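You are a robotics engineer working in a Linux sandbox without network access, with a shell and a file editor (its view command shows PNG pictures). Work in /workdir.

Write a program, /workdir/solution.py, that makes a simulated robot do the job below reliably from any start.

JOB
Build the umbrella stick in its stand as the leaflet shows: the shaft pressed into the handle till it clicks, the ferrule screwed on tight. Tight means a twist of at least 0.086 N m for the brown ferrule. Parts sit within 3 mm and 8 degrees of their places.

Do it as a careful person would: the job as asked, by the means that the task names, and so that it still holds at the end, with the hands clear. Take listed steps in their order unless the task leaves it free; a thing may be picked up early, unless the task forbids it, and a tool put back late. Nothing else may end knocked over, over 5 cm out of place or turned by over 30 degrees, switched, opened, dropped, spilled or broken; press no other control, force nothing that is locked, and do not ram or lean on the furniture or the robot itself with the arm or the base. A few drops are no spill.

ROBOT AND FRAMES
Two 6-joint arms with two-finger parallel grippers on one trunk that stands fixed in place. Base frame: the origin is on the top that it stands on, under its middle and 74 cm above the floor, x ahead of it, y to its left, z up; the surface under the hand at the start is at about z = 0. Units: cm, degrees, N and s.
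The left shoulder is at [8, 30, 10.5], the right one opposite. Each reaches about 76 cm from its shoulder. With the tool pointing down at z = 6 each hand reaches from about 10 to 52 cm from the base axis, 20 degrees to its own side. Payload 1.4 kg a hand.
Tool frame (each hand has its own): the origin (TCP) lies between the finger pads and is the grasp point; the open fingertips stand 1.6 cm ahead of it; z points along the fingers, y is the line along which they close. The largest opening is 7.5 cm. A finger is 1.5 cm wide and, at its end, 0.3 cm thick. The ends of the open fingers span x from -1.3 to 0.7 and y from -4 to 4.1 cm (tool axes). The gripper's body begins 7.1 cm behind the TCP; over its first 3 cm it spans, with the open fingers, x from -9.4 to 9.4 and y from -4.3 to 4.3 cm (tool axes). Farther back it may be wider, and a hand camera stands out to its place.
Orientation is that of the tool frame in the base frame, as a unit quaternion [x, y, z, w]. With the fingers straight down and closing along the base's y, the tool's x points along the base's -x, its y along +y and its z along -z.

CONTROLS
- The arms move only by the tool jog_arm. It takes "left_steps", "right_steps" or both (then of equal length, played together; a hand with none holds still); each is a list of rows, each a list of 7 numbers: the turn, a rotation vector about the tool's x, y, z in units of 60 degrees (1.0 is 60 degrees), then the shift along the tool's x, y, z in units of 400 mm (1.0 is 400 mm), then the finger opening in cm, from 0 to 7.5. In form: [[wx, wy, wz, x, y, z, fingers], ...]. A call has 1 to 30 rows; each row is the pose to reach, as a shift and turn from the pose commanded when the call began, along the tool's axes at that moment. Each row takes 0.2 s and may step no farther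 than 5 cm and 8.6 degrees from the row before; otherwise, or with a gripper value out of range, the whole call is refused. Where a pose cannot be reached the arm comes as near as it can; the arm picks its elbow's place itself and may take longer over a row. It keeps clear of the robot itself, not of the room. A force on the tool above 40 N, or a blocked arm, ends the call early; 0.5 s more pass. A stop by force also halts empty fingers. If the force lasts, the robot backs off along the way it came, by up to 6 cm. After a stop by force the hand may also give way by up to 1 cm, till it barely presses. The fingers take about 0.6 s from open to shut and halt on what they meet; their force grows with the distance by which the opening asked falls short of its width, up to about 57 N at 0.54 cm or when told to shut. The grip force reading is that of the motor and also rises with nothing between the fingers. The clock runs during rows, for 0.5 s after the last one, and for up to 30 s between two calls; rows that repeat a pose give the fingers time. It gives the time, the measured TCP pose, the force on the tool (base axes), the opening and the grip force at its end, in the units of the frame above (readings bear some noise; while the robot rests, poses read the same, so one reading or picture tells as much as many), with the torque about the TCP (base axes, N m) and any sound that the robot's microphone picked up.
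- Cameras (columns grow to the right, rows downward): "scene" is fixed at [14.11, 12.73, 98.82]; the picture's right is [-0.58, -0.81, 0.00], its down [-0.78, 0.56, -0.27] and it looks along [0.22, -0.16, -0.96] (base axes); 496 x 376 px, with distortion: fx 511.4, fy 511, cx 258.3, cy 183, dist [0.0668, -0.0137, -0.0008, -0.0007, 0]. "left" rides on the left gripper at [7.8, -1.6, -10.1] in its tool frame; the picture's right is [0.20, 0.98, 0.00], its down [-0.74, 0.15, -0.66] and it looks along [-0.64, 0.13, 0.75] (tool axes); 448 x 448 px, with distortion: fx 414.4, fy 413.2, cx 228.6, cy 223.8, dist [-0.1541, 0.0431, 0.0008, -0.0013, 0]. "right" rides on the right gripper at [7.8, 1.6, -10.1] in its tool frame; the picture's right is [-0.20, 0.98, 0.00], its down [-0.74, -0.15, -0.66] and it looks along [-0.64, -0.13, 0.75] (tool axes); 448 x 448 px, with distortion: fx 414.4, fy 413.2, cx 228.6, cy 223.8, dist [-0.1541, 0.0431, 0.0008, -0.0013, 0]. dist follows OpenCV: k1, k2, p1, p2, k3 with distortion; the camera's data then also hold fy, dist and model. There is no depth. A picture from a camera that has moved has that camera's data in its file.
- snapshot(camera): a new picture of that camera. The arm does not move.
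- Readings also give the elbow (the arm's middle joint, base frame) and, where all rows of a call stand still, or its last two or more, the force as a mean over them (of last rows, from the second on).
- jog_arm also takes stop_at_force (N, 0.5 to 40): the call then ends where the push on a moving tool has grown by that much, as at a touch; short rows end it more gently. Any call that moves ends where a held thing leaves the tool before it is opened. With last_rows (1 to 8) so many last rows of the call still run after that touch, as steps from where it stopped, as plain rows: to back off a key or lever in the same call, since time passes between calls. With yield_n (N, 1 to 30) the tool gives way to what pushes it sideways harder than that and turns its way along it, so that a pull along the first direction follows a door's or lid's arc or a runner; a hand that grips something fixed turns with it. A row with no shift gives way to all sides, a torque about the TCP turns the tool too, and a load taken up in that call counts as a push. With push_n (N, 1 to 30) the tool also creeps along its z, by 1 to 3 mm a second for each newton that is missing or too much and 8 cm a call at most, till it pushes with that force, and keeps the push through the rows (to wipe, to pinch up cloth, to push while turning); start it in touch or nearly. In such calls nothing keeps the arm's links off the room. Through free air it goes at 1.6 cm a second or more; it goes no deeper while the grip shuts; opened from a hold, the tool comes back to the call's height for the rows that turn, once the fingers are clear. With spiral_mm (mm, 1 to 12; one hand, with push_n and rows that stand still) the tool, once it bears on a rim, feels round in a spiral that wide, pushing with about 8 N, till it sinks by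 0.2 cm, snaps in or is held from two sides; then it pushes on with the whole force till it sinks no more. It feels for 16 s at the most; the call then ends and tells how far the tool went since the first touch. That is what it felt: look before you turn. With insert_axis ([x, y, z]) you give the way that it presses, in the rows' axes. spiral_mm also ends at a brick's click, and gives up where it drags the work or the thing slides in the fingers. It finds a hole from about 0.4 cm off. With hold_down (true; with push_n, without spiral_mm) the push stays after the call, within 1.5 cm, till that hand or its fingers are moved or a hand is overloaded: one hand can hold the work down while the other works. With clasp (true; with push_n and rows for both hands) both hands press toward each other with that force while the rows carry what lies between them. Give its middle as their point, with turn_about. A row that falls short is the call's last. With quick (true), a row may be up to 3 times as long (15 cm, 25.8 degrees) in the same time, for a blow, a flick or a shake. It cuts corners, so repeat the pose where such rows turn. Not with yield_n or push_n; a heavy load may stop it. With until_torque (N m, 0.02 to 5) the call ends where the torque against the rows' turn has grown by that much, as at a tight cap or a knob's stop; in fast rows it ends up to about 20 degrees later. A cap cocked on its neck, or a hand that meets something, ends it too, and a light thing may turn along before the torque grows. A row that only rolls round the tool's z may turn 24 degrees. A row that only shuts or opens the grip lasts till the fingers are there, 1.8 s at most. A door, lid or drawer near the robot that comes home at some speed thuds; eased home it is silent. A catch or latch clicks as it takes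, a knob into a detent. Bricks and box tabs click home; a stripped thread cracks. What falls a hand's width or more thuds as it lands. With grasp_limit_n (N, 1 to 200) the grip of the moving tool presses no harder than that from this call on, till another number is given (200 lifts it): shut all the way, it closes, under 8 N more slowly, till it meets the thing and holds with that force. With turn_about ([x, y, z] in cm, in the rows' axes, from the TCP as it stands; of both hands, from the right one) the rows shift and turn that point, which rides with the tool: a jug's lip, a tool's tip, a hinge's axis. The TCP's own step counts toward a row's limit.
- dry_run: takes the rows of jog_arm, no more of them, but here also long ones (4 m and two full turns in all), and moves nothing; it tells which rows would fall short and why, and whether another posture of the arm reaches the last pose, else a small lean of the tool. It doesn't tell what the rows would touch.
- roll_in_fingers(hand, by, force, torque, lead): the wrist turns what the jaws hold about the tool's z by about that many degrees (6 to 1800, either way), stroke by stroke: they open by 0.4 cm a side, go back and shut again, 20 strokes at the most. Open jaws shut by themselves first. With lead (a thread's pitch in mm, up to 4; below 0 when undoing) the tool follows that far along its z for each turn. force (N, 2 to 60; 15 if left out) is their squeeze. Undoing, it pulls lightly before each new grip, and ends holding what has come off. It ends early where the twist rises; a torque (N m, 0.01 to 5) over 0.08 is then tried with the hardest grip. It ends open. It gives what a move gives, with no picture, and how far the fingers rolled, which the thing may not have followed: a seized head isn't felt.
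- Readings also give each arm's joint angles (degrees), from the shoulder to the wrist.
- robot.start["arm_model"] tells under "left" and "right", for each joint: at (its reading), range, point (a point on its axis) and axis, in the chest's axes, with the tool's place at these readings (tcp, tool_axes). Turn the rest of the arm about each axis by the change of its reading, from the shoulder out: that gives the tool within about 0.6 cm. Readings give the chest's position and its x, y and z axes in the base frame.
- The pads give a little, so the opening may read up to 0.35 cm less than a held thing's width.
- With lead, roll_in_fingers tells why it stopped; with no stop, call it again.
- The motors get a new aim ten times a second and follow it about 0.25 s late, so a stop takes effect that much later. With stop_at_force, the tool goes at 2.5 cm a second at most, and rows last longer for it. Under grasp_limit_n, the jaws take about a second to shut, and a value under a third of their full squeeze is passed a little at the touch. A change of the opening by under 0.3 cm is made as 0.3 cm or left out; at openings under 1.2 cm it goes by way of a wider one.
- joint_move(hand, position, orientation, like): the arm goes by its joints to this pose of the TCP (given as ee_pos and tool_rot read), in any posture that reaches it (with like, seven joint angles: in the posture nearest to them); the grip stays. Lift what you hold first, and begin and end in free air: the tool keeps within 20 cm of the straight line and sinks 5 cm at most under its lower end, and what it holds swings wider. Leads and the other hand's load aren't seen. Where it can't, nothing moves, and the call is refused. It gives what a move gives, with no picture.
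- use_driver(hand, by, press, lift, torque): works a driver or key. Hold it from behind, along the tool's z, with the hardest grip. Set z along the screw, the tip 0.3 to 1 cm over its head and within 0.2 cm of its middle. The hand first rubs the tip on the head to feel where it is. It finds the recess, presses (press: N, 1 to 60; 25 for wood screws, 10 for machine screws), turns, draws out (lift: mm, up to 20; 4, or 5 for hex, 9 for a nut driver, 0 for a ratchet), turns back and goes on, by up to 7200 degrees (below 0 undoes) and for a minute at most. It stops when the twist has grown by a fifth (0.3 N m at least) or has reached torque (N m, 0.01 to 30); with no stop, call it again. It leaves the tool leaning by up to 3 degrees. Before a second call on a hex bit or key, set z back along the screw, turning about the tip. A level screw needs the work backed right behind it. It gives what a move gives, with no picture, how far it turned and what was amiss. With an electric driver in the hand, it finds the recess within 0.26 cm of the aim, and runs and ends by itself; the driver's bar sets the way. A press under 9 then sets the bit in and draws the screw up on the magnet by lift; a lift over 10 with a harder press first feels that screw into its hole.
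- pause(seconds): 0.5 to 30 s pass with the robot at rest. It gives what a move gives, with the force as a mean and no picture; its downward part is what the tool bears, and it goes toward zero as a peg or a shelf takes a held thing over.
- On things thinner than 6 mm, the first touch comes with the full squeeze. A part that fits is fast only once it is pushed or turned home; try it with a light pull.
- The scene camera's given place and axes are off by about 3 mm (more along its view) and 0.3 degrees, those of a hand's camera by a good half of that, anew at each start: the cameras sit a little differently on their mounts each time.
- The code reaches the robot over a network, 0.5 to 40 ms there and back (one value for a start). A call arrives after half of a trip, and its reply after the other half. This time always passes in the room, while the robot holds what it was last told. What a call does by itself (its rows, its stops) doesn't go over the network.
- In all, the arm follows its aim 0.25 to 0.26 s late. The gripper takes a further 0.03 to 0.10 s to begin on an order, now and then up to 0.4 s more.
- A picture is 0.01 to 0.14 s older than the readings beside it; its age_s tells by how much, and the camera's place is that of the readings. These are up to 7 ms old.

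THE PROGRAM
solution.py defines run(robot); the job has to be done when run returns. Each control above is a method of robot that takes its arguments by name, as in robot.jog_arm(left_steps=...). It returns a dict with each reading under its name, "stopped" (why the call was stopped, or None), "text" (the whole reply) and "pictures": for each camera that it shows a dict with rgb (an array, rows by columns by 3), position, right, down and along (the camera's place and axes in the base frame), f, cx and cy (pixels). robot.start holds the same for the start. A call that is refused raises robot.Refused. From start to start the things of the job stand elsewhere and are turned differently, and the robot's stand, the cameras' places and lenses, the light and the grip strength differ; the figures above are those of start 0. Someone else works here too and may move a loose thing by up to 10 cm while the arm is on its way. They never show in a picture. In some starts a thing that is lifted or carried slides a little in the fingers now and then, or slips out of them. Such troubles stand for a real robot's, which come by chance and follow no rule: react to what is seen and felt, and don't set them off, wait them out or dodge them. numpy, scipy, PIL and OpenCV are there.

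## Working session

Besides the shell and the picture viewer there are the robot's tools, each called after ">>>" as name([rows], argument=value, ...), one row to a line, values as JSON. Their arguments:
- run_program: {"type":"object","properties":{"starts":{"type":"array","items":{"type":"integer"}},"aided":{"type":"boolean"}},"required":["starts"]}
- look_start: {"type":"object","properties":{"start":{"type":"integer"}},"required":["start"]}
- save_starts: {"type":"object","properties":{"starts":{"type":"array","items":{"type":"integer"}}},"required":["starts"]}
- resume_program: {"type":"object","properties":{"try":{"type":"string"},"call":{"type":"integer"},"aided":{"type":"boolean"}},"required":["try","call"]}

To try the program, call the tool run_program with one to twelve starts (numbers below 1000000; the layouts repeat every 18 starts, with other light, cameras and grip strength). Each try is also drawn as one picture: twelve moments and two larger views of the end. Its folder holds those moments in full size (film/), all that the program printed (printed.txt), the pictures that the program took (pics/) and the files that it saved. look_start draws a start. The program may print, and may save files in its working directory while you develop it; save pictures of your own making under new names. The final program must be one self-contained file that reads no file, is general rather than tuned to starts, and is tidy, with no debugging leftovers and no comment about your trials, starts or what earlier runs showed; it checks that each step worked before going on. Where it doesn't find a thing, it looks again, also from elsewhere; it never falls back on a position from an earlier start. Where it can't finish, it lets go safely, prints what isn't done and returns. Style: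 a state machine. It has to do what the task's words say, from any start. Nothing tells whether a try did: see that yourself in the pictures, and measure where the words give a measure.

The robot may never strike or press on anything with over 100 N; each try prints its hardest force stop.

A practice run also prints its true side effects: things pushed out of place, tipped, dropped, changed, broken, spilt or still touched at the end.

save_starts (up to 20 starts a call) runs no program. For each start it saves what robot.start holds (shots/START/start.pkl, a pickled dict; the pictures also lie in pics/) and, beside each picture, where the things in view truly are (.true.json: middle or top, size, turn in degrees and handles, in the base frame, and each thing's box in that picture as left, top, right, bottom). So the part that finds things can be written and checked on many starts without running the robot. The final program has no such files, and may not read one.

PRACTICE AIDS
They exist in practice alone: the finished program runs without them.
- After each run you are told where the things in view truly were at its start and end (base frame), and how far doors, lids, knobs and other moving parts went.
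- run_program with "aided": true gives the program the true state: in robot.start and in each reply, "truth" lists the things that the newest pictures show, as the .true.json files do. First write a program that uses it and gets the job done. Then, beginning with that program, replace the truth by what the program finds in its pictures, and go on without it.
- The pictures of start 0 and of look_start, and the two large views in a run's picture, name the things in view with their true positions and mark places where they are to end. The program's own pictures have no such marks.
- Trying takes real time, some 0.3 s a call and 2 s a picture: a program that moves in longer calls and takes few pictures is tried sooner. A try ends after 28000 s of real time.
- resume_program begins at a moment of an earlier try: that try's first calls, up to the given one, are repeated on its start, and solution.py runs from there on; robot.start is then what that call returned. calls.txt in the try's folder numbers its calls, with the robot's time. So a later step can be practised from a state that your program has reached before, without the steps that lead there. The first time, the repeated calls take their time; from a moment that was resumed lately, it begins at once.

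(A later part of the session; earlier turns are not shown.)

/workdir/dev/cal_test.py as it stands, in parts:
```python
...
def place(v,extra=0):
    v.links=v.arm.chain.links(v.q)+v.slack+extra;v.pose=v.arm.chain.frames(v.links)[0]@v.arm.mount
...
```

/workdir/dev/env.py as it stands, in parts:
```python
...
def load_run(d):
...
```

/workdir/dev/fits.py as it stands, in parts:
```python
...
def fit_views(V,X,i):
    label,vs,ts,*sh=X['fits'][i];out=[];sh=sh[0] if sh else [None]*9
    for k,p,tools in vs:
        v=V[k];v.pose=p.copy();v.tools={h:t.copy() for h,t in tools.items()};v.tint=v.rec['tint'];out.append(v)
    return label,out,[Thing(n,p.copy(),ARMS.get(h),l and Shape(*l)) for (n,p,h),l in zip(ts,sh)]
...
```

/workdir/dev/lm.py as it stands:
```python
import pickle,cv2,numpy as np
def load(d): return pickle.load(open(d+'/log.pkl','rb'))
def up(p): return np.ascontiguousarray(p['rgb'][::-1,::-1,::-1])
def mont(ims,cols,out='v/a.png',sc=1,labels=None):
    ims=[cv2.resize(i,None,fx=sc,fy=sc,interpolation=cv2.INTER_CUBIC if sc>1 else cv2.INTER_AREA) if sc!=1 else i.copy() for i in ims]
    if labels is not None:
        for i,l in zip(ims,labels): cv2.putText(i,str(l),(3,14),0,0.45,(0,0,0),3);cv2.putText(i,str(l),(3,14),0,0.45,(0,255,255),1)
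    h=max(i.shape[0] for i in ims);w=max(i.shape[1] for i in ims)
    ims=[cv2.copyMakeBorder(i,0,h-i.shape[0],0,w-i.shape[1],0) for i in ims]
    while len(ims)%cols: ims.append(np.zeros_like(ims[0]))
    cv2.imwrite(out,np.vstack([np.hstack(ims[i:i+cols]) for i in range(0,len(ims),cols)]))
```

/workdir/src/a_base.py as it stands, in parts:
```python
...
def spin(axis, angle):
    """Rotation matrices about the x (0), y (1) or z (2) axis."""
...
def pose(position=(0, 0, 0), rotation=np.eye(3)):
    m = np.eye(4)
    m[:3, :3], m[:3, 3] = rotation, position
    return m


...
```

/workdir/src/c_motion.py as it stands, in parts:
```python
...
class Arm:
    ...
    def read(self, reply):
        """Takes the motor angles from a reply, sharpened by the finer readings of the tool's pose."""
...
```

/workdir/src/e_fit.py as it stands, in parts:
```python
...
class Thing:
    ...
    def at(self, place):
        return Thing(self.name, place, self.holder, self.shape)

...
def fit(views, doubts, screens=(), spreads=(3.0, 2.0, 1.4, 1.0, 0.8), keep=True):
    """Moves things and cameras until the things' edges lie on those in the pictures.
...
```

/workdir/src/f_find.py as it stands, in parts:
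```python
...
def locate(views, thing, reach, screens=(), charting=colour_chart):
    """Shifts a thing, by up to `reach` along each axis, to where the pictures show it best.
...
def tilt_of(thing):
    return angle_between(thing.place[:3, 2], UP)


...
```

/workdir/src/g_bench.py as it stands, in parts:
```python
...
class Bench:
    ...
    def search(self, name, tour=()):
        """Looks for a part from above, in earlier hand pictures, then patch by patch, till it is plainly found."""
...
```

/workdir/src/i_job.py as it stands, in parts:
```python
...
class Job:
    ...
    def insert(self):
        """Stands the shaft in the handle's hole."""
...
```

```bash
cd /workdir; for d in runs/02[89]_* runs/03[0134]_*; do a=$(grep "on stand 20" $d/log.txt | tail -1 | sed 's/.*y\(-\?[0-9]*\)>$/\1/'); echo $d $a; done | awk 'NF==2{a=($2+405)%90-45; if (a>=6||a<=-3) print $1,a}'; grep -e "turned back" -e stroke runs/030_start341/log.txt | tail -4 | cut -c1-220;  grep -e "turned back" -e stroke runs/034_start384/log.txt | tail -4 | cut -c1-220; grep "on stand" runs/034_start384/log.txt | cut -c1-200
```

```text
runs/028_start324 6
runs/030_start347 -7
runs/031_start363 6
runs/034_start384 6
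[741 1220s] stroke 36 [0.19 0.24 0.14 0.2 ] 0.194 29.0 <29.9 4.5 21.9 t0 y126> <30.0 4.5 12.6 t0 y-122>
[750 1237s] stroke 36 [0.21 0.2  0.13 0.25] 0.196 29.9 <29.8 4.5 21.9 t0 y120> <29.9 4.5 12.6 t0 y-122>
[759 1254s] stroke 41 [0.17 0.25 0.25 0.26] 0.234 34.8 <29.8 4.5 21.9 t0 y114> <29.9 4.5 12.6 t0 y-123>
[765 1263s] turned back <29.9 4.6 21.9 t0 y129> <29.9 4.5 12.6 t0 y-108>
[709 1188s] stroke 36 [0.08 0.13 0.11 0.14] 0.112 33.6 <34.9 -0.6 21.9 t0 y171> <35.0 -0.6 12.6 t0 y-104>
[718 1206s] stroke 36 [0.18 0.2  0.25 0.17] 0.2 31.2 <35.0 -0.2 21.9 t1 y140> <35.0 -0.4 12.6 t1 y-105>
[727 1223s] stroke 36 [0.25 0.21 0.21 0.24] 0.227 33.6 <35.1 -0.3 21.9 t1 y133> <35.0 -0.4 12.6 t1 y-106>
[733 1232s] turned back <35.1 -0.5 21.9 t0 y148> <35.1 -0.5 12.6 t0 y-91>
[111 245s] on stand 0.8 [0.6  0.58] 7 <35.0 -0.5 3.6 t0 y92> <35.0 -0.5 3.6 t0 y92>
[179 353s] on stand 3.83 [0.53 0.6 ] 17 <35.0 -0.5 12.6 t0 y-95> <35.0 -0.5 3.6 t0 y91>
[220 417s] on stand 6.42 [0.71 0.  ] 26 <34.9 -0.5 7.3 t0 y-83> <35.0 -0.5 3.6 t0 y91>
[271 491s] on stand 6.7 [0.   0.56] 37 <34.9 -0.5 8.0 t0 y60> <35.0 -0.5 3.6 t0 y91>
[332 577s] on stand 9.3 [0.   0.54] 49 <35.0 -0.5 11.5 t0 y-104> <35.0 -0.5 3.6 t0 y91>
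[374 635s] on stand 13.7 [0.47 0.6 ] 60 <35.0 -0.5 14.8 t0 y16> <35.0 -0.5 3.6 t0 y91>
[421 700s] on stand 17.32 [0.45 0.52] 70 <35.0 -0.5 18.0 t0 y-79> <35.0 -0.5 3.6 t0 y91>
[487 784s] on stand 18.62 [0.53 0.61] 81 <35.0 -0.5 18.8 t0 y-79> <35.0 -0.5 3.6 t0 y91>
[528 839s] on stand 18.92 [0.66 0.63] 89 <35.0 -0.5 19.1 t0 y-118> <35.0 -0.5 3.6 t0 y91>
[568 894s] on stand 19.22 [0.45 0.58] 97 <35.0 -0.5 19.6 t0 y-71> <35.0 -0.5 3.6 t0 y91>
[737 1236s] on stand 20.03 [0.48 0.  ] 105 <35.0 -0.5 21.9 t0 y148> <35.0 -0.5 3.6 t0 y96>
```

```bash
cd /workdir; grep -e "turned back" -e stroke -e "on stand 20" -e "on stand 19.2" -e TROUBLE runs/030_start347/log.txt | tail -24 | cut -c1-200; python - <<'E'
import glob,re,numpy as np
R=[]
for d in sorted(glob.glob('/workdir/runs/0[23]*')):
    try:L=open(d+'/log.txt').read().split('\n')
    except: continue
    k=[i for i,l in enumerate(L) if 'turned back' in l]
    if not k: continue
    s=[l for l in L[:k[-1]] if ' stroke ' in l];f=[l for l in L[k[-1]:] if 'on stand' in l]
    if not s or not f: continue
    Y=lambda l:[int(x) for x in re.findall(r'y(-?\d+)>',l)]
    a,b,c=Y(s[-1]),Y(L[k[-1]]),Y(f[0])
    if len(a)<2 or len(b)<2 or len(c)<2: continue
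    w=lambda x,m=360:(x+m/2)%m-m/2
    R.append((d[-12:],w(b[1]-a[1]),w((b[0]-b[1])-(a[0]-a[1])),w(c[0]-b[0]),w(c[1],90)))
A=np.array([r[1:] for r in R]);print(len(A))
for k,n in enumerate(['turned','loosened','after','end']): print(n,dict(zip(*map(lambda x:x.astype(int).tolist(),np.unique(A[:,k],return_counts=True)))))
print([r for r in R if abs(r[2])>1 or r[4]<-2])
E
```

```text
[563 877s] on stand 19.22 [0.58 0.57] 103 <35.0 4.5 19.6 t0 y-75> <35.0 4.5 3.6 t0 y-90>
[604 941s] stroke 8 [0.1] 0.102 10.1 <35.8 4.3 22.3 t2 y-71> <35.4 4.4 12.6 t2 y-117>
[609 955s] stroke 8 [0.13] 0.134 5.5 <35.8 4.4 22.3 t2 y-160> <35.4 4.5 12.6 t2 y-117>
[614 969s] stroke 8 [0.09] 0.093 10.5 <35.7 4.3 22.2 t2 y111> <35.4 4.4 12.6 t2 y-117>
[619 982s] stroke 8 [0.09] 0.095 10.6 <35.7 4.3 22.2 t2 y22> <35.4 4.4 12.6 t2 y-117>
[624 996s] stroke 8 [0.09] 0.087 9.8 <35.8 4.3 22.2 t2 y-67> <35.4 4.4 12.6 t2 y-117>
[629 1009s] stroke 8 [0.1] 0.096 10.0 <35.9 4.5 22.2 t3 y-156> <35.5 4.5 12.6 t3 y-116>
[634 1023s] stroke 8 [0.08] 0.082 10.2 <35.8 4.5 22.1 t2 y116> <35.4 4.5 12.6 t2 y-117>
[639 1036s] stroke 8 [0.13] 0.133 10.1 <35.6 4.3 22.1 t2 y27> <35.3 4.4 12.6 t2 y-117>
[644 1050s] stroke 8 [0.11] 0.115 10.3 <35.7 4.4 22.1 t2 y-62> <35.4 4.4 12.6 t2 y-117>
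[653 1067s] stroke 8 [0.06 0.06 0.11 0.11] 0.086 9.5 <35.8 4.5 22.1 t2 y-148> <35.4 4.5 12.6 t2 y-117>
[662 1085s] stroke 8 [0.08 0.1  0.09 0.11] 0.096 9.9 <35.7 4.4 22.0 t2 y124> <35.4 4.4 12.6 t2 y-117>
[671 1102s] stroke 8 [0.13 0.11 0.12 0.1 ] 0.113 10.7 <35.8 4.3 22.0 t2 y36> <35.4 4.4 12.6 t2 y-116>
[680 1119s] stroke 8 [0.1  0.12 0.09 0.1 ] 0.105 10.4 <35.7 4.3 22.0 t2 y-52> <35.4 4.4 12.6 t2 y-117>
[689 1137s] stroke 36 [0.09 0.09 0.08 0.1 ] 0.089 30.1 <35.7 4.2 22.0 t2 y-141> <35.4 4.3 12.6 t2 y-117>
[698 1154s] stroke 36 [0.09 0.08 0.1  0.13] 0.102 30.3 <35.7 4.2 21.9 t2 y129> <35.4 4.3 12.6 t2 y-117>
[707 1172s] stroke 36 [0.08 0.1  0.08 0.09] 0.088 29.7 <35.9 4.1 21.9 t3 y40> <35.5 4.3 12.6 t3 y-117>
[716 1189s] stroke 36 [0.13 0.21 0.21 0.23] 0.196 29.8 <35.1 4.4 21.9 t0 y-8> <35.0 4.5 12.6 t0 y-122>
[725 1207s] stroke 36 [0.22 0.24 0.15 0.25] 0.212 30.3 <35.1 4.5 21.9 t0 y-15> <35.0 4.5 12.6 t0 y-122>
[734 1224s] stroke 41 [0.19 0.16 0.23 0.27] 0.211 36.0 <35.0 4.5 21.9 t0 y-22> <35.0 4.5 12.6 t0 y-123>
[743 1242s] stroke 46 [0.36 0.5  0.35 0.38] 0.398 50.8 <35.2 4.6 21.9 t1 y-54> <35.1 4.5 12.6 t1 y-129>
[749 1251s] turned back <35.1 4.4 21.9 t0 y-46> <35.0 4.4 12.6 t0 y-120>
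[753 1255s] on stand 20.03 [0.   0.47] 112 <35.0 4.5 21.9 t0 y-45> <35.0 4.5 3.6 t0 y-97>
87
turned {9: 1, 12: 2, 13: 9, 14: 20, 15: 30, 16: 14, 17: 7, 18: 2, 19: 2}
loosened {-1: 22, 0: 59, 1: 6}
after {-1: 6, 0: 80, 1: 1}
end {-7: 1, 2: 2, 3: 8, 4: 41, 5: 32, 6: 3}
[('030_start347', 9.0, -1.0, 1.0, -7.0)]
```

```bash
cd /workdir; ls -d runs/0[12]* runs/03* | wc -l; grep -H -e "slipped out" -e "left the tool" runs/0[123]*/printed.txt | sed -e 's/runs.//' -e 's/.printed.txt//' | cut -c1-130 | head -50; cat src/h_plan.py | grep -v "#DBG"
```

```text
152
022_start79:Handle: a move ended early: stopped in row 5 (left hand): the held thing left the tool; the commanded pose is now the 
022_start79:Handle: it slipped out of the fingers.
028_start317:Ferrule: a move ended early: stopped in row 8 (right hand): the held thing left the tool; the commanded pose is now t
030_start350:Washer: a move ended early: stopped in row 5 (left hand): the held thing left the tool; the commanded pose is now the
030_start350:Washer: it slipped out of the fingers.
031_start354:Spring: a move ended early: stopped in row 2 (right hand): the held thing left the tool; the commanded pose is now th
031_start354:Spring: it slipped out of the fingers.
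031_start362:Ferrule: a move ended early: stopped in row 8 (right hand): the held thing left the tool; the commanded pose is now t
032_start352:Notch: a move ended early: stopped in row 14 (left hand): the held thing left the tool; the commanded pose is now the
032_start352:Notch: it slipped out of the fingers.
033_start367:Washer: a move ended early: stopped in row 10 (left hand): the held thing left the tool; the commanded pose is now th
033_start367:Washer: it slipped out of the fingers.


# ------------------------------------------------------------------------------ planning grasps

TIP = np.array([0.15, 0.0, 1.6])        # the middle of the fingers' end edge, in the tool frame
SOCKET_RIM, HANDLE_TOP, SHAFT_STEP, SHAFT_TIP = 3.25, 6.4, 17.3, 21.33      # heights in the stand

# In the leaflet's order: height of the fingertips on the part, its width there, the squeeze (N), the height of its seat.
Part = collections.namedtuple("Part", "grip width squeeze seat")
PARTS = {"handle": Part(3.6, 3.0, 25, 0.8), "shaft": Part(4.8, 0.77, 200, 3.83), "cup": Part(0.8, 3.8, 8, 6.42),
         "spring": Part(1.8, 1.2, 8, 6.7), "runner": Part(3.2, 2.26, 9, 9.3), "sleeve": Part(1.35, 1.36, 10, 13.7),
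         "notch": Part(0.65, 2.36, 12, 17.32), "washer": Part(-0.25, 2.8, 7, 18.62), "rosette": Part(-0.25, 3.72, 7, 18.92),
         "cap": Part(-0.25, 3.2, 8, 19.22), "ferrule": Part(1.2, 1.6, 12, 20.03)}
LIFT = collections.defaultdict(lambda: 5.0, shaft=9.0)       # how far a part is lifted before it is carried off
HOVER = collections.defaultdict(lambda: 2.2, shaft=4.5)      # how high it arrives over what it goes into or onto
MOUTHS = collections.defaultdict(lambda: SHAFT_TIP, handle=SOCKET_RIM, shaft=HANDLE_TOP)
REVERSIBLE = ("spring", "sleeve", "washer", "rosette")
Grasp = collections.namedtuple("Grasp", "arm hold opening rise approach")


def hold_on(name, azimuth, lean, depth=0.0, flat=False):
    """A tool pose in a part's own frame. A disc that lies flat is taken with the fingertips' lower corners."""
    rotation = leaning(azimuth, lean)
    beyond, height = 0.7 if name == "shaft" else 0.25, PARTS[name].grip
    if flat:
        beyond, height = 0.55 * np.cos(rad(lean)) - 0.12, 0.55 * np.sin(rad(lean)) + 0.1
    return pose(spin(2, azimuth) @ (beyond, 0, height) - rotation @ (TIP - depth * UP), rotation)


def release_pose(held, place):
    """The tool pose that sets a held part at a place, or a little higher if the fingertips would meet the table."""
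    tool = place @ inverse(held.place)
    return moved(tool, UP * max(0.0, 0.45 - carry(tool, [TIP - (0.6, 0, 0), TIP + (0.6, 0, 0)])[:, 2].min()))


def lean_of(tool):
    """The fingers' lean from straight down, below zero when the camera's side is up."""
    return deg(np.arctan2(-tool[2, 0], -tool[2, 2]))


def azimuth_of(tool):
    return heading(np.cross(tool[:3, 1], UP))


def backward(tool):
    """The shift that draws open fingers away from round the stick."""
    return -5 * unit(np.cross(tool[:3, 1], UP)) + 0.5 * UP


def squared_up(thing):
    """Turns a part's frame within its symmetry, so that its y axis is as level as can be and it points upward."""
    place = thing.place
    if thing.name in REVERSIBLE and place[2, 2] < -0.3:
        place = place @ pose(2 * thing.shape.middle, spin(0, 180))
    yaw = heading(place[2, :2]) if place[2, 2] < 0.995 else 0.0
    return place @ pose(rotation=spin(2, 90 * round(yaw / 90) if thing.name == "handle" else yaw))


class Planner:
    """Chooses how to take a part so that it can be brought to its place."""

    def __init__(self, rig, bench):
        self.rig, self.bench = rig, bench

    def reaches(self, arm, tools, opening, skip=(), margin=2.5):
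        """The arm's gaps at some tool poses with the other arm parked, or None if one is out of reach."""
        motors = [arm.chain.motors(tool, margin) for tool in tools]
        if any(q is None for q in motors):
            return None
        partner = self.bench.parked(self.rig.other(arm))
        return np.min(self.rig.gaps(arm, np.array(motors), skip, opening, False, partner), 0)

    def stance(self, arm, name, hold, caution=1.0):
        """The part's upright pose over the stand, at height zero, in which an arm brings it to its seat best."""
        stand, seat = self.bench.things["stand"].place, PARTS[name].seat
        heights = seat if name in ("handle", "shaft") else max(seat, 10.0), MOUTHS[name] + HOVER[name]
        radial = heading(stand[:3, 3] - arm.chain.base) - azimuth_of(hold)
        yaws = radial + np.array([0, 12, -12, 25, -25, 40, -40, 55, -55])
        if name == "handle":
            yaws = sorted(heading(stand[:3, 0]) + np.arange(4) * 90, key=lambda yaw: abs(wrap(yaw - radial)))[:2]
        for yaw in yaws:
            place = pose(stand[:3, 3], spin(2, yaw))
            gaps = self.reaches(arm, [moved(place, UP * z) @ hold for z in heights], PARTS[name].width + 1,
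                                ("stick", "later", "stand", name), 4 * caution)
            if gaps is not None and gaps.min() > 0.8 * caution:
                return place
        return None

    def holds(self, thing, direct):
        """Ways to take a part, each with a cost: direct ones suit its way onto the stick, the others only lift it."""
        name, place = thing.name, squared_up(thing)
        lying, flat = bool(place[2, 2] < 0.5), self.bench.lies_flat(thing)
        frames = [place] + [place @ pose(2 * thing.shape.middle, spin(0, 180))] * (lying and name in REVERSIBLE)
        azimuths = range(0, 360, 90 if name == "handle" or lying else 12)
        if lying:
            leans = {60: 0, 56: 0.3, 64: 0.6, 72: 1.2, 80: 1.8, 90: 2.4} if direct else {56: 0, 90: 1, -90: 1, 75: 1.3, -75: 1.3, 105: 1.3, -105: 1.3}
        elif direct:
            leans = {57: 0, 60: 0.5, 54: 0.5} if name == "shaft" else {38: flat, 32: 0.6, 44: 0.6 + flat}
        else:
            leans = {15: 0, 30: 0.3, 0: 0.5, -8: 0.8, -15: 1, -28: 1.5, 45: 1.5, 58: 2}
        depths = (0.3, 0, -0.2) if lying else (0,) if flat else (0, -0.25)
        for frame, azimuth, lean, depth in itertools.product(frames, azimuths, leans, depths):
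            hold = hold_on(name, azimuth, lean, depth, flat)
            tool = frame @ hold
            if -36 < lean_of(tool) < 62 and abs(tool[2, 1]) < 0.3:
                yield leans[lean] + 4 * abs(tool[2, 1]) - 3 * depth, frame, hold

    def grasp(self, thing, direct=True, least=0.1):
        """The best grasp of a part that leaves a least gap, or None. Sets the part's frame to suit."""
        name, options = thing.name, []
        self.bench.mind_clutter(middle_of(thing))
        for (cost, frame, hold), arm in itertools.product(self.holds(thing, direct), self.rig.arms):
            q = arm.chain.motors(frame @ hold, 4.0)
            if q is not None:
                options.append((cost + (q[5] / 70) ** 2 + 8 / arm.chain.room(q), arm, frame, hold))
        skip = [name] + ["holder"] * (name == "shaft") + ["stick"] * self.bench.is_mounted(thing) + ["later"] * (name == "handle")
        sunk = self.bench.support(name, middle_of(thing)) - carry(thing.place, thing.shape.points)[:, 2].min()
        best, fits = None, {}
        for cost, arm, frame, hold in sorted(options, key=lambda option: option[0]):
            if best is not None and cost > best[0]:
                break
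            tool = moved(frame @ hold, UP * max(sunk, 0.0))
            rise = -5.5 * tool[:3, 2] + UP if name == "shaft" and frame[2, 2] > 0.5 else 4.5 * UP - 2 * tool[:3, 2]
            for spare in (1.7, 1.0):
                opening = PARTS[name].width + spare
                tools = [moved(tool, rise * share) for share in (0, 0.18, 0.55, 1)] + [moved(tool, LIFT[name] * UP)]
                gaps = self.reaches(arm, tools, opening, skip)
                if gaps is None or gaps.min() < least:
                    continue
                key = arm.hand, round(lean_of(hold))
                if direct and key not in fits:
                    fits[key] = self.stance(arm, name, hold) is not None
                total = cost + 5 * max(0, 1.0 - gaps[1:].min()) + 6 * max(0, 0.25 - gaps[0]) + 1.7 - spare
                if fits.get(key, True) and (best is None or total < best[0]):
                    roomy = self.reaches(arm, tools[2:4], OPEN, skip).min() > 1.2
                    best = total, frame, Grasp(arm, hold, opening, rise, OPEN if roomy else opening)
        if best is None:
            return None
        thing.place = best[1]
        return best[2]

    def will_be_free(self, thing):
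        """Whether a hand will get at a part when the stick stands."""
        self.rig.obstacles["later"] = [prism(self.bench.things["stand"].place, radius=2.0, top=SHAFT_TIP)]
        try:
            return self.grasp(thing.at(thing.place)) is not None
        finally:
            del self.rig.obstacles["later"]

    def free_spots(self):
        """Places on the bare table with room all round, the roomiest first."""
        grid = np.mgrid[14:49:2, -24:33:2, 0:1].reshape(3, -1).T.astype(float)
        grid = grid[self.bench.open_table(grid, 5.0)]
        others = [p for key, group in self.rig.obstacles.items() if key != "clutter" for p in group]
        others += [prism(pose(cell), radius=1.3, top=3) for cell in self.bench.clutter]
        room = np.minimum(prism_distance(grid, others).min(1), norm(grid - self.bench.things["stand"].place[:3, 3], axis=1) - 7)
        spots = []
        for k in np.argsort(0.05 * norm(grid - (30, 0, 0), axis=1) - np.minimum(room, 6)):
            if room[k] > 2.5 and all(norm(grid[k] - spot) > 3 for spot in spots):
                spots.append(grid[k])
        return spots[:12]

    def resting_place(self, arm):
        """Where to put the held part down, upright if it can be done, so that it can be taken for mounting."""
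        held, fallback, upright = arm.load, None, lean_of(inverse(arm.load.place))
        leans = [lean for lean in (upright, upright - 90 * np.sign(upright)) if -37 < lean < 62]
        for lean, spot in itertools.product(leans, self.free_spots()):
            self.bench.mind_clutter(spot)
            for swerve in sorted(range(-165, 181, 45 if lean == upright else 15), key=abs):
                rotation = leaning(heading(spot - arm.chain.base) + swerve, lean) @ held.place[:3, :3]
                centre = spot - UP * ((held.shape.points - held.shape.middle) @ rotation[2]).min()
                place = pose(centre - rotation @ held.shape.middle, rotation)
                tool = release_pose(held, place)
                gaps = self.reaches(arm, [tool, moved(tool, 6 * UP)], PARTS[held.name].width + 1.4)
                if gaps is not None and gaps.min() > 0.1:
                    fallback = place if fallback is None else fallback
                    if all(self.will_be_free(Thing(held.name, moved(place, rotation=spin(2, error), about=centre)))
                           for error in (0, -9, 9)):
                        return place
        if fallback is None:
            raise Trouble("there is no room to put it down")
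        return fallback
```

```bash
cd /workdir; ls runs/032_start352 | grep notch; sed -n '/PICK notch/,/NEXT notch/p' runs/032_start352/log.txt | grep -v hints | cut -c1-190 | head -40; cat dev/build.py; cat src/y_debug.py | sed -n 1,75p
```

```text
ck_0402_FIND_notch.pkl
ck_0446_PICK_notch.pkl
ck_0446_RECOVER_notch.pkl
ck_0449_FIND_notch.pkl
ck_0495_PICK_notch.pkl
ck_0506_RECOVER_notch.pkl
ck_0508_FIND_notch.pkl
ck_0519_PICK_notch.pkl
ck_0536_THREAD_notch.pkl
ck_0575_CHECK_notch.pkl
ck_0580_NEXT_notch.pkl
[446 748s] == PICK notch
[446 748s] TROUBLE no hand can get at it 
[446 748s] == RECOVER notch
[449 760s] == FIND notch
[451 762s] fixture board 1 0.92 [ 28.83 -11.08   0.  ] 3 1
[451 762s] fixture board 2 0.88 [35.72 21.41  0.  ] 9 1
[455 778s]   verify notch [39.36  5.43  0.65] 2 0.03 [40.94  6.3   1.48] [-0.37 -0.64  0.67]
[460 790s]   verify notch [ 42.21 -26.49   0.65] 2 0.08 [ 41.75 -25.66   1.27] [0.74 0.04 0.67]
[471 817s]   verify notch [48.12 45.87  0.65] 2 0.07 [49.31 46.38  1.09] [0.05 0.74 0.67]
[475 823s]   verify notch [57.26 46.07  0.65] 2 0.09 [57.62 47.61  1.14] [-0.17  0.72  0.67]
[477 828s]   verify notch [57.62 47.61  1.14] 2 0.09 [56.37 46.16  1.27] [-0.29  0.69  0.67]
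[489 859s]   verify notch [ 6.56 18.69  0.65] 2 0.57 [ 6.41 18.82  0.85] [0. 0. 1.]
[495 874s]   verify notch [23.55 36.02  0.97] 2 0.01 [24.89 37.33  1.34] [ 0.7  -0.24  0.67]
[495 874s] == PICK notch
[495 874s] grasp left False 4.06 lean -28 world -28 az -76 open 4.1 [ 6.41 18.82  0.2 ]
[499 888s] glance 0 0.28 [0.04 0.18 0.01] [ 0.   -0.   -1.34] <7.6 18.9 0.7 t0 y154>
[501 890s] glance 1 0.28 [-0.06 -0.02 -0.01] [-0.    0.   -2.05] <7.6 18.9 0.7 t0 y154>
[504 895s] gripped 2.27 12.9
[505 898s] REPLY stopped in row 14 (left hand): the held thing left the tool; the commanded pose is now the measured one ['stopped in row 14 (left hand): the held thing left the tool; the co
[506 899s] TROUBLE a move ended early: stopped in row 14 (left hand): the held thing left the tool; the commanded pose is now the measured one 
[506 899s] == RECOVER notch
[506 899s] TROUBLE it slipped out of the fingers 
[506 899s] == RECOVER notch
[508 903s] == FIND notch
[510 909s] fixture board 1 0.92 [ 28.83 -11.08   0.  ] 3 1
[510 909s] fixture board 2 0.89 [35.72 21.41  0.  ] 9 1
[514 922s]   verify notch [ 8.14 13.43  0.97] 2 0.6 [ 7.91 13.51  0.55] [0. 0. 1.]
[519 941s]   verify notch [39.3   5.43  0.65] 2 0.04 [39.22  4.1   1.16] [-0.05  0.74  0.67]
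[519 941s] == PICK notch
[519 941s] grasp right True 7.5 lean 38 world 38 az 99 open 4.1 [ 7.91 13.51 -0.1 ]
[525 957s] glance 2 0.64 [0.09 0.02 0.02] [-0.   -0.   -0.09] <9.2 13.6 0.7 t180 y-34>
[528 961s] glance 3 0.54 [-0.04  0.07  0.15] [ 0.    0.   -0.28] <9.2 13.6 0.7 t180 y-34>
[534 968s] gripped 2.31 12.6
[536 972s] lifted 4 2.31 0.47 <9.0 13.3 5.0 t179 y-34>
[536 972s] == THREAD notch
[540 980s] measure 5 0.48 held [-0.09  0.04  0.05] -2.4 target [-0.05  0.01 -0.02] [-0.1 -0.1] rel [ 0.01  0.29 23.57] tilt 2.7 <35.1 4.9 24.2 t180 y-82>
[543 982s] measure 6 0.49 held [ 0.12 -0.    0.27] 1.3 target [-0.11 -0.06  0.04] [-0.2  0. ] rel [-0.23  0.32 21.38] tilt 1.3 <34.7 4.9 22.3 t177 y-81>
[543 982s] settle 0 6.1
[551 988s] measure 7 0.55 held [-0.04  0.03  0.11] 1.4 target [-0.01  0.17  0.01] [-0.1  0.1] rel [-0.02 -0.1  21.62] tilt 1.6 <35.0 4.4 22.6 t178 y-82>
[552 991s] sank 1.14 dq [-0.04  1.15  0.31 -0.25 -0.11 -0.09] [-0.1  0.5  1. ]
"""build.py [final] [resume RUN PATTERN] [stop STATE NAME] [extra FILE]"""
import sys,glob,re,base64,zlib
a=sys.argv[1:];fs=sorted(glob.glob('/workdir/src/[a-x]_*.py'));s=''.join(open(f).read() for f in fs)
if 'final' in a:
    s=re.sub(r'[ ]*# DBG-BEGIN.*?# DBG-END\n','',s,flags=re.S);s=''.join(l for l in s.splitlines(True) if '#DBG' not in l)
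else:
    s+=open('/workdir/src/y_debug.py').read()
    if 'resume' in a:
        i=a.index('resume');d=glob.glob(f'/workdir/runs/{a[i+1]}*')[0];f=sorted(glob.glob(f'{d}/ck_*{a[i+2]}*.pkl'))[0]
        s+='RESUME = %r\n'%base64.b64encode(zlib.compress(open(f,'rb').read())).decode();print(d.split('/')[-1],f.split('/')[-1])
    if 'at' in a:
        import pickle;call=int(a[a.index('at')+1]);X=pickle.load(open(d+'/views.pkl','rb'))[2];A={}
        for k in sorted(X['aims']):
            if k<=call: A[X['aims'][k][0]]=X['aims'][k][1].tolist()
        F=[f for f in X['fits'] if pickle.load(open(d+'/views.pkl','rb'))[1][f[1][-1][0]]['call']<=call][-1]
        s+='AT = %r\n'%((call,A,[(n,p.tolist(),h) for n,p,h in F[2]]),)
    if 'stop' in a: i=a.index('stop');s+='STOP_AFTER = (%r, %r)\n'%(a[i+1],a[i+2])
    if 'extra' in a: s+=open(a[a.index('extra')+1]).read()
compile(s,'solution.py','exec');open('/workdir/solution.py','w').write(s)


# DBG-BEGIN
np.set_printoptions(precision=2, suppress=True, linewidth=170)
LOG = open("log.txt", "w")
VIEWS, NUDGES, FITS, STATES, AIMS = [], [], [], [], {}
STD = ("t:", "left_", "right_", "chest", "left joints", "right joints")
def _log(self, *a):
    print(f"[{getattr(self, 'calls', 0)} {getattr(self, 'clock', 0):.0f}s]", *a, file=LOG, flush=True)
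def _note(self, reply):
    self.calls = getattr(self, "calls", 0) + 1
    self.clock = reply.get("t", 0)
    self.truth = reply.get("truth", getattr(self, "truth", None))
    STATES.append((self.calls, {a.hand: (a.q.copy(), np.array(reply[a.hand + "_force"]), np.array(reply[a.hand + "_torque"]), a.opening, reply[a.hand + "_grip_force"]) for a in self.arms}))
    extra = [l for l in reply["text"].splitlines() if not l.startswith(STD)]
    if extra and extra != ["taken"] or reply["stopped"]:
        self.log("REPLY", reply["stopped"], extra)
def _keep(self, view, picture):
    self.calls = getattr(self, "calls", 0) + 1
    view.index = len(VIEWS)
    VIEWS.append(dict(pic={k: v for k, v in picture.items() if k != "rgb"}, jpg=_spool(view.rgb), tint=view.tint, truth=getattr(self, "truth", None), hand=view.arm.hand if view.arm else None,
        pose=view.pose.copy(), tag=getattr(self, "tag", ""), call=self.calls,
        arms={a.hand: dict(q=a.q.copy(), slack=a.slack.copy(), opening=a.opening, offset=a.chain.offset.copy(), mount=a.mount, tool=a.tool,
                           load=a.load.name if a.load else None, in_hand=a.load.place.copy() if a.load else None) for a in self.arms}))
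SPOOL = open("spool.bin", "w+b")
def _spool(rgb):
    data = cv2.imencode(".png", rgb)[1].tobytes(); SPOOL.write(data); return len(data)
def _dump(robot, extra=None):
    SPOOL.seek(0)
    for v in VIEWS: v["jpg"] = np.frombuffer(SPOOL.read(v["jpg"]), np.uint8)
    SPOOL.truncate(0)
    pickle.dump((robot.start, VIEWS, dict(extra or {}, nudges=NUDGES, fits=FITS, states=STATES, aims=AIMS)), open("views.pkl", "wb"))
def _record(label, views, things):
    FITS.append((label, [(v.index, v.pose.copy(), {h: t.copy() for h, t in v.tools.items()}) for v in views],
                 [(t.name, t.place.copy(), t.holder.hand if t.holder else None) for t in things], [None if t.shape is SHAPES[t.name] else t.shape.lofts for t in things]))
    return len(FITS) - 1
Rig.log, Rig.note, Rig.keep = _log, _note, _keep
import sys, types, base64, zlib
def _module():
    m = types.ModuleType(__name__); m.__dict__.update(globals()); sys.modules[__name__] = m
def _checkpoint(job, state):
    _module()
    rig, bench = job.rig, job.bench
    saved = rig.robot, bench.views, bench.scenes
    rig.robot, bench.views, bench.scenes = None, [], []
    Shape.__reduce__ = lambda s: (Shape, tuple(s.lofts))
    open(f"ck_{rig.calls:04d}_{state.name}_{job.name}.pkl", "wb").write(pickle.dumps((job, state.name)))
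    rig.robot, bench.views, bench.scenes = saved
def _resume(robot, blob):
    _module()
    job, state = pickle.loads(zlib.decompress(base64.b64decode(blob)))
    job.rig.robot = robot
    if isinstance(job.rig.wall, tuple): job.rig.wall = job.rig.wall[0] @ pose([-job.rig.wall[1], 0, 0])
    for k in ("at_stand", "fastened"): job.__dict__.setdefault(k, False)
    job.rig.__dict__.setdefault("leeway", 0.0)
    job.__dict__.setdefault("cramped", collections.Counter())
    job.bench.__dict__.setdefault("misses", collections.defaultdict(list))
    job.bench.__dict__.setdefault("in_vain", collections.Counter())
    if AT:
        job.rig.calls = AT[0] - 1
        job.rig.take(robot.start if "left_ee_pos" in robot.start else robot.pause(seconds=0.5))
        for a in job.rig.arms: a.aim = np.array(AT[1].get(a.hand, a.aim))
        for n, p, h in AT[2]:
            if h: job.arm.load.place = np.array(p)
            else: job.target = job.built().at(np.array(p))
    return job, State[state]
def _truth(rig, name):
    full = dict(handle='square blue handle',cup='yellow tip cup',spring='buffer spring',runner='slim runner',sleeve='white stop sleeve',notch='top notch',washer='green felt washer',rosette='red rosette',cap='silver top cap',shaft='short shaft',ferrule='brown ferrule').get(name)
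    return "".join("<%.1f %.1f %.1f t%d y%d>" % (*t["centre"], t["tilt"], t["yaw"]) for t in getattr(rig, "truth", None) or [] if t["name"] == full)
RESUME = AT = None
STOP_AFTER = None
# DBG-END
```

```bash
cd /workdir; cat dev/ident_stats.py | head -40; cat dev/fits.py | head -40; sed -n 1,242p src/a_base.py | grep -n "class View" -A62 | head -80
```

```text
"""features of every verified candidate of the surveys, labelled by the truth"""
import sys,re;sys.path.insert(0,'/workdir/dev')
from env import *
from multiprocessing import Pool
def one(d):
    d=os.path.basename(d)
    try: job,s,V,X=load_job(d,'NEXT_None')
    except Exception as e: return []
    b=job.bench;T={}
    for v in V:
        if v.call>job.rig.calls: break
        for t in v.rec['truth'] or []: T[t['name']]=t
    allv=b.views;out=[];seen=[]
    for l in open(f'/workdir/runs/{d}/log.txt'):
        if '== NEXT' in l: break
        m=re.search(r'\[(\d+) \S+\]\s+verify (\w+) \[(.*?)\] \d (\S+) \[(.*?)\] \[(.*?)\]',l)
        if not m: continue
        call,name,point,score,mid,axis=int(m[1]),m[2],np.array(m[3].split(),float),float(m[4]),np.array(m[5].split(),float),unit(np.array(m[6].split(),float))
        if NAMES[name] not in T: continue
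        true=norm(mid-T[NAMES[name]]['centre'])<1.6
        if not true and score<.2: continue
        if any(n==name and norm(mid-p)<.5 and abs(score-q)<.03 for n,p,q in seen): continue
        seen.append((name,mid,score))
        what=[n for n in NAMES if NAMES[n] in T and norm(mid-T[NAMES[n]]['centre'])<1.8]
        b.views=[v for v in allv if v.call<=call];vs=b.sightings(point)
        if not vs: continue
        R=swing(UP,axis);t=Thing(name,pose(mid-R@SHAPES[name].middle,R))
        if name=='handle': t=b.things['handle'] if true else t
        scr=[x for x in b.screens(name,point) if norm(middle_of(x)-mid)>1.5]
        e=[locate([v],t.at(t.place),(.15,.15,.15),scr,edge_chart) for v in vs]
        crops=[overlay(v,[t],96,dots=False,gam=1) for v in vs]
        out.append(dict(run=d,call=call,name=name,true=true,what=what,score=score,edge=[x for x,u in e if u],tilt=tilt_of(t),dist=[norm(v.eye-mid) for v in vs],mid=mid,place=t.place,views=[v.index for v in vs],crops=crops))
    return out
if __name__=='__main__':
    runs=sorted(sum((glob.glob(f'/workdir/runs/{p}*') for p in sys.argv[1:]),[]))
    pickle.dump(sum(Pool(2).map(one,runs,1),[]),open('/tmp/ident.pkl','wb'))
"""fits.py RUN i j k ... [-n] : overlays of recorded fits"""
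exec(open('/workdir/dev/env.py').read())
def fit_views(V,X,i):
    label,vs,ts,*sh=X['fits'][i];out=[];sh=sh[0] if sh else [None]*9
    for k,p,tools in vs:
        v=V[k];v.pose=p.copy();v.tools={h:t.copy() for h,t in tools.items()};v.tint=v.rec['tint'];out.append(v)
    return label,out,[Thing(n,p.copy(),ARMS.get(h),l and Shape(*l)) for (n,p,h),l in zip(ts,sh)]
if __name__=='__main__':
    a=sys.argv[1:];dots='-n' not in a;full='-f' in a
    half=float(a[a.index('-h')+1]) if '-h' in a else None
    if half: i=a.index('-h');a=a[:i]+a[i+2:]
    a=[x for x in a if x[0]!='-'];s,V,X=load_run(a[0]);ims=[];L=[]
    for i in map(int,a[1:]):
        label,vs,ts=fit_views(V,X,i)
        for v in vs:
            c=v.eye+20*v.pose[:3,2] if full else (ts[0].seen_at(v)[:3,3] if half else None)
            ims.append(overlay(v,ts,420,c,224 if full else half,dots=dots));L.append(f'{i} {label} {v.hand} v{v.index}')
    mont(ims,4,labels=L)
189:class View:
190-    """A picture with its lens and the pose of its camera."""
191-
192-    def __init__(self, picture):
193-        self.rgb = np.ascontiguousarray(picture["rgb"], np.uint8)
194-        self.height, self.width = self.rgb.shape[:2]
195-        self.focal = np.array([picture["f"], picture.get("fy", picture["f"])])
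196-        self.centre = np.array([picture["cx"], picture["cy"]]) - 0.5
197-        self.lens = np.array(picture.get("dist", np.zeros(5)), float)
198-        axes = np.array([picture["right"], picture["down"], picture["along"]]).T
199-        self.pose = pose(picture["position"], Rotation.from_matrix(axes).as_matrix())
200-        self.arm, self.tools, self.openings, self.balls = None, {}, {}, []
201-        self.tint = np.zeros(3)
202-
203-    def correct(self, change):
204-        """Shifts and turns the camera, and with it the hand that it rides on."""
205-        before, self.pose = self.pose, moved(self.pose, change[:3], turn(change[3:]))
206-        if self.arm:
207-            self.tools[self.arm.hand] = self.pose @ inverse(before) @ self.tools[self.arm.hand]
208-
209-    @property
210-    def eye(self):
211-        return self.pose[:3, 3]
212-
213-    def project(self, points):
214-        p = (np.asarray(points, float) - self.eye) @ self.pose[:3, :3]
215-        depth = np.maximum(p[..., 2], 0.01)
216-        x, y = np.clip(p[..., 0] / depth, -1.2, 1.2), np.clip(p[..., 1] / depth, -1.2, 1.2)
217-        k1, k2, p1, p2, k3 = self.lens
218-        r = x * x + y * y
219-        gain = 1 + r * (k1 + r * (k2 + r * k3))
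220-        bent = [x * gain + 2 * p1 * x * y + p2 * (r + 2 * x * x), y * gain + p1 * (r + 2 * y * y) + 2 * p2 * x * y]
221-        return np.stack(bent, -1) * self.focal + self.centre
222-
223-    def rays(self, pixels):
224-        """Unit directions of pixels in the camera's own axes."""
225-        matrix = np.array([[self.focal[0], 0, self.centre[0]], [0, self.focal[1], self.centre[1]], [0, 0, 1]])
226-        flat = cv2.undistortPoints(np.asarray(pixels, float).reshape(-1, 1, 2), matrix, self.lens)[:, 0]
227-        return unit(np.c_[flat, np.ones(len(flat))])
228-
229-    def on_level(self, pixels, z):
230-        rays = self.rays(pixels) @ self.pose[:3, :3].T
231-        return self.eye + rays * ((z - self.eye[2]) / np.minimum(rays[:, 2], -1e-3))[:, None]
232-
233-    def inside(self, pixels, border=3):
234-        return np.all((pixels >= border) & (pixels <= np.array([self.width, self.height]) - 1 - border), -1)
235-
236-
237-def sample(image, pixels):
238-    """Bilinear values of an image at pixels (..., 2)."""
239-    flat = np.asarray(pixels, np.float32).reshape(-1, 2)
240-    grid = np.resize(flat, (len(flat) // 1024 + 1, 1024, 2)) if len(flat) else np.zeros((1, 1024, 2), np.float32)
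241-    values = cv2.remap(image, grid, None, cv2.INTER_LINEAR, borderMode=cv2.BORDER_REPLICATE)
242-    return values.reshape((-1,) + image.shape[2:])[:len(flat)].reshape(np.shape(pixels)[:-1] + image.shape[2:])
```

```bash
cd /workdir; cat > dev/inv_stats.py <<'E'
import sys,re;sys.path.insert(0,'/workdir/dev')
from env import *
from fits import fit_views
from multiprocessing import Pool
def both(v,t):
    out=[]
    for p in (t.place,t.place@pose(2*t.shape.middle,spin(0,180))):
        o=t.at(p);locate([v],o,(.4,.4,.4),(),edge_chart);fit([v],{o:[.1,.1,.3,1e-3,1e-3,1e-3]},spreads=(2,1.4,1))
        out.append(locate([v],o,(.05,.05,.05),(),edge_chart)[0])
    return out
def one(d):
    d=os.path.basename(d);s,V,X=load_run(d);out=[]
    for l in open(f'/workdir/runs/{d}/log.txt'):
        m=re.search(r'glance (\d+) ([\d.]+).* t(\d+) y',l)
        if not m: continue
        _,vs,ts=fit_views(V,X,int(m[1]));t=ts[0]
        if t.name in('cup','notch','cap','runner') and float(m[2])>.14:
            out.append((t.name,d,int(m[1]),abs(int(m[3])-tilt_of(t))>120,int(m[3]),*both(vs[0],t)))
    return out
if __name__=='__main__':
    runs=sorted(sum((glob.glob(f'/workdir/runs/{p}*') for p in sys.argv[1:]),[]))
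    R=sum(Pool(2).map(one,runs,1),[])
    for n in('cup','notch','cap','runner'):
        for wrong in(False,True):
            r=sorted([(round(x[6]-x[5],2),x[1][-3:],x[2],x[4]) for x in R if x[0]==n and x[3]==wrong])
            if r: print(n,'wrong' if wrong else 'right',len(r),'median',r[len(r)//2][0],[tuple(map(str,q)) for q in (r[:4] if wrong else r[-4:])])
E
time OMP_NUM_THREADS=1 python dev/inv_stats.py 032 033 034 | sed "s/'//g" | head
```

```text
cup right 48 median -0.41 [(-0.3, 367, 28, 0), (-0.3, 369, 17, 0), (-0.29, 381, 19, 0), (-0.25, 369, 18, 0)]
notch right 62 median -0.11 [(-0.03, 379, 107, 0), (-0.02, 367, 78, 13), (-0.02, 385, 72, 13), (0.01, 385, 71, 13)]
notch wrong 2 median 0.08 [(0.05, 352, 2, 180), (0.08, 352, 3, 180)]
cap right 46 median -0.12 [(-0.07, 382, 97, 0), (-0.06, 365, 106, 0), (-0.03, 390, 104, 0), (0.01, 390, 103, 0)]
runner right 48 median -0.29 [(-0.21, 369, 47, 0), (-0.21, 385, 47, 0), (-0.2, 372, 46, 0), (-0.18, 377, 44, 0)]
real	0m26.382s
user	0m44.753s
sys	0m2.142s
```

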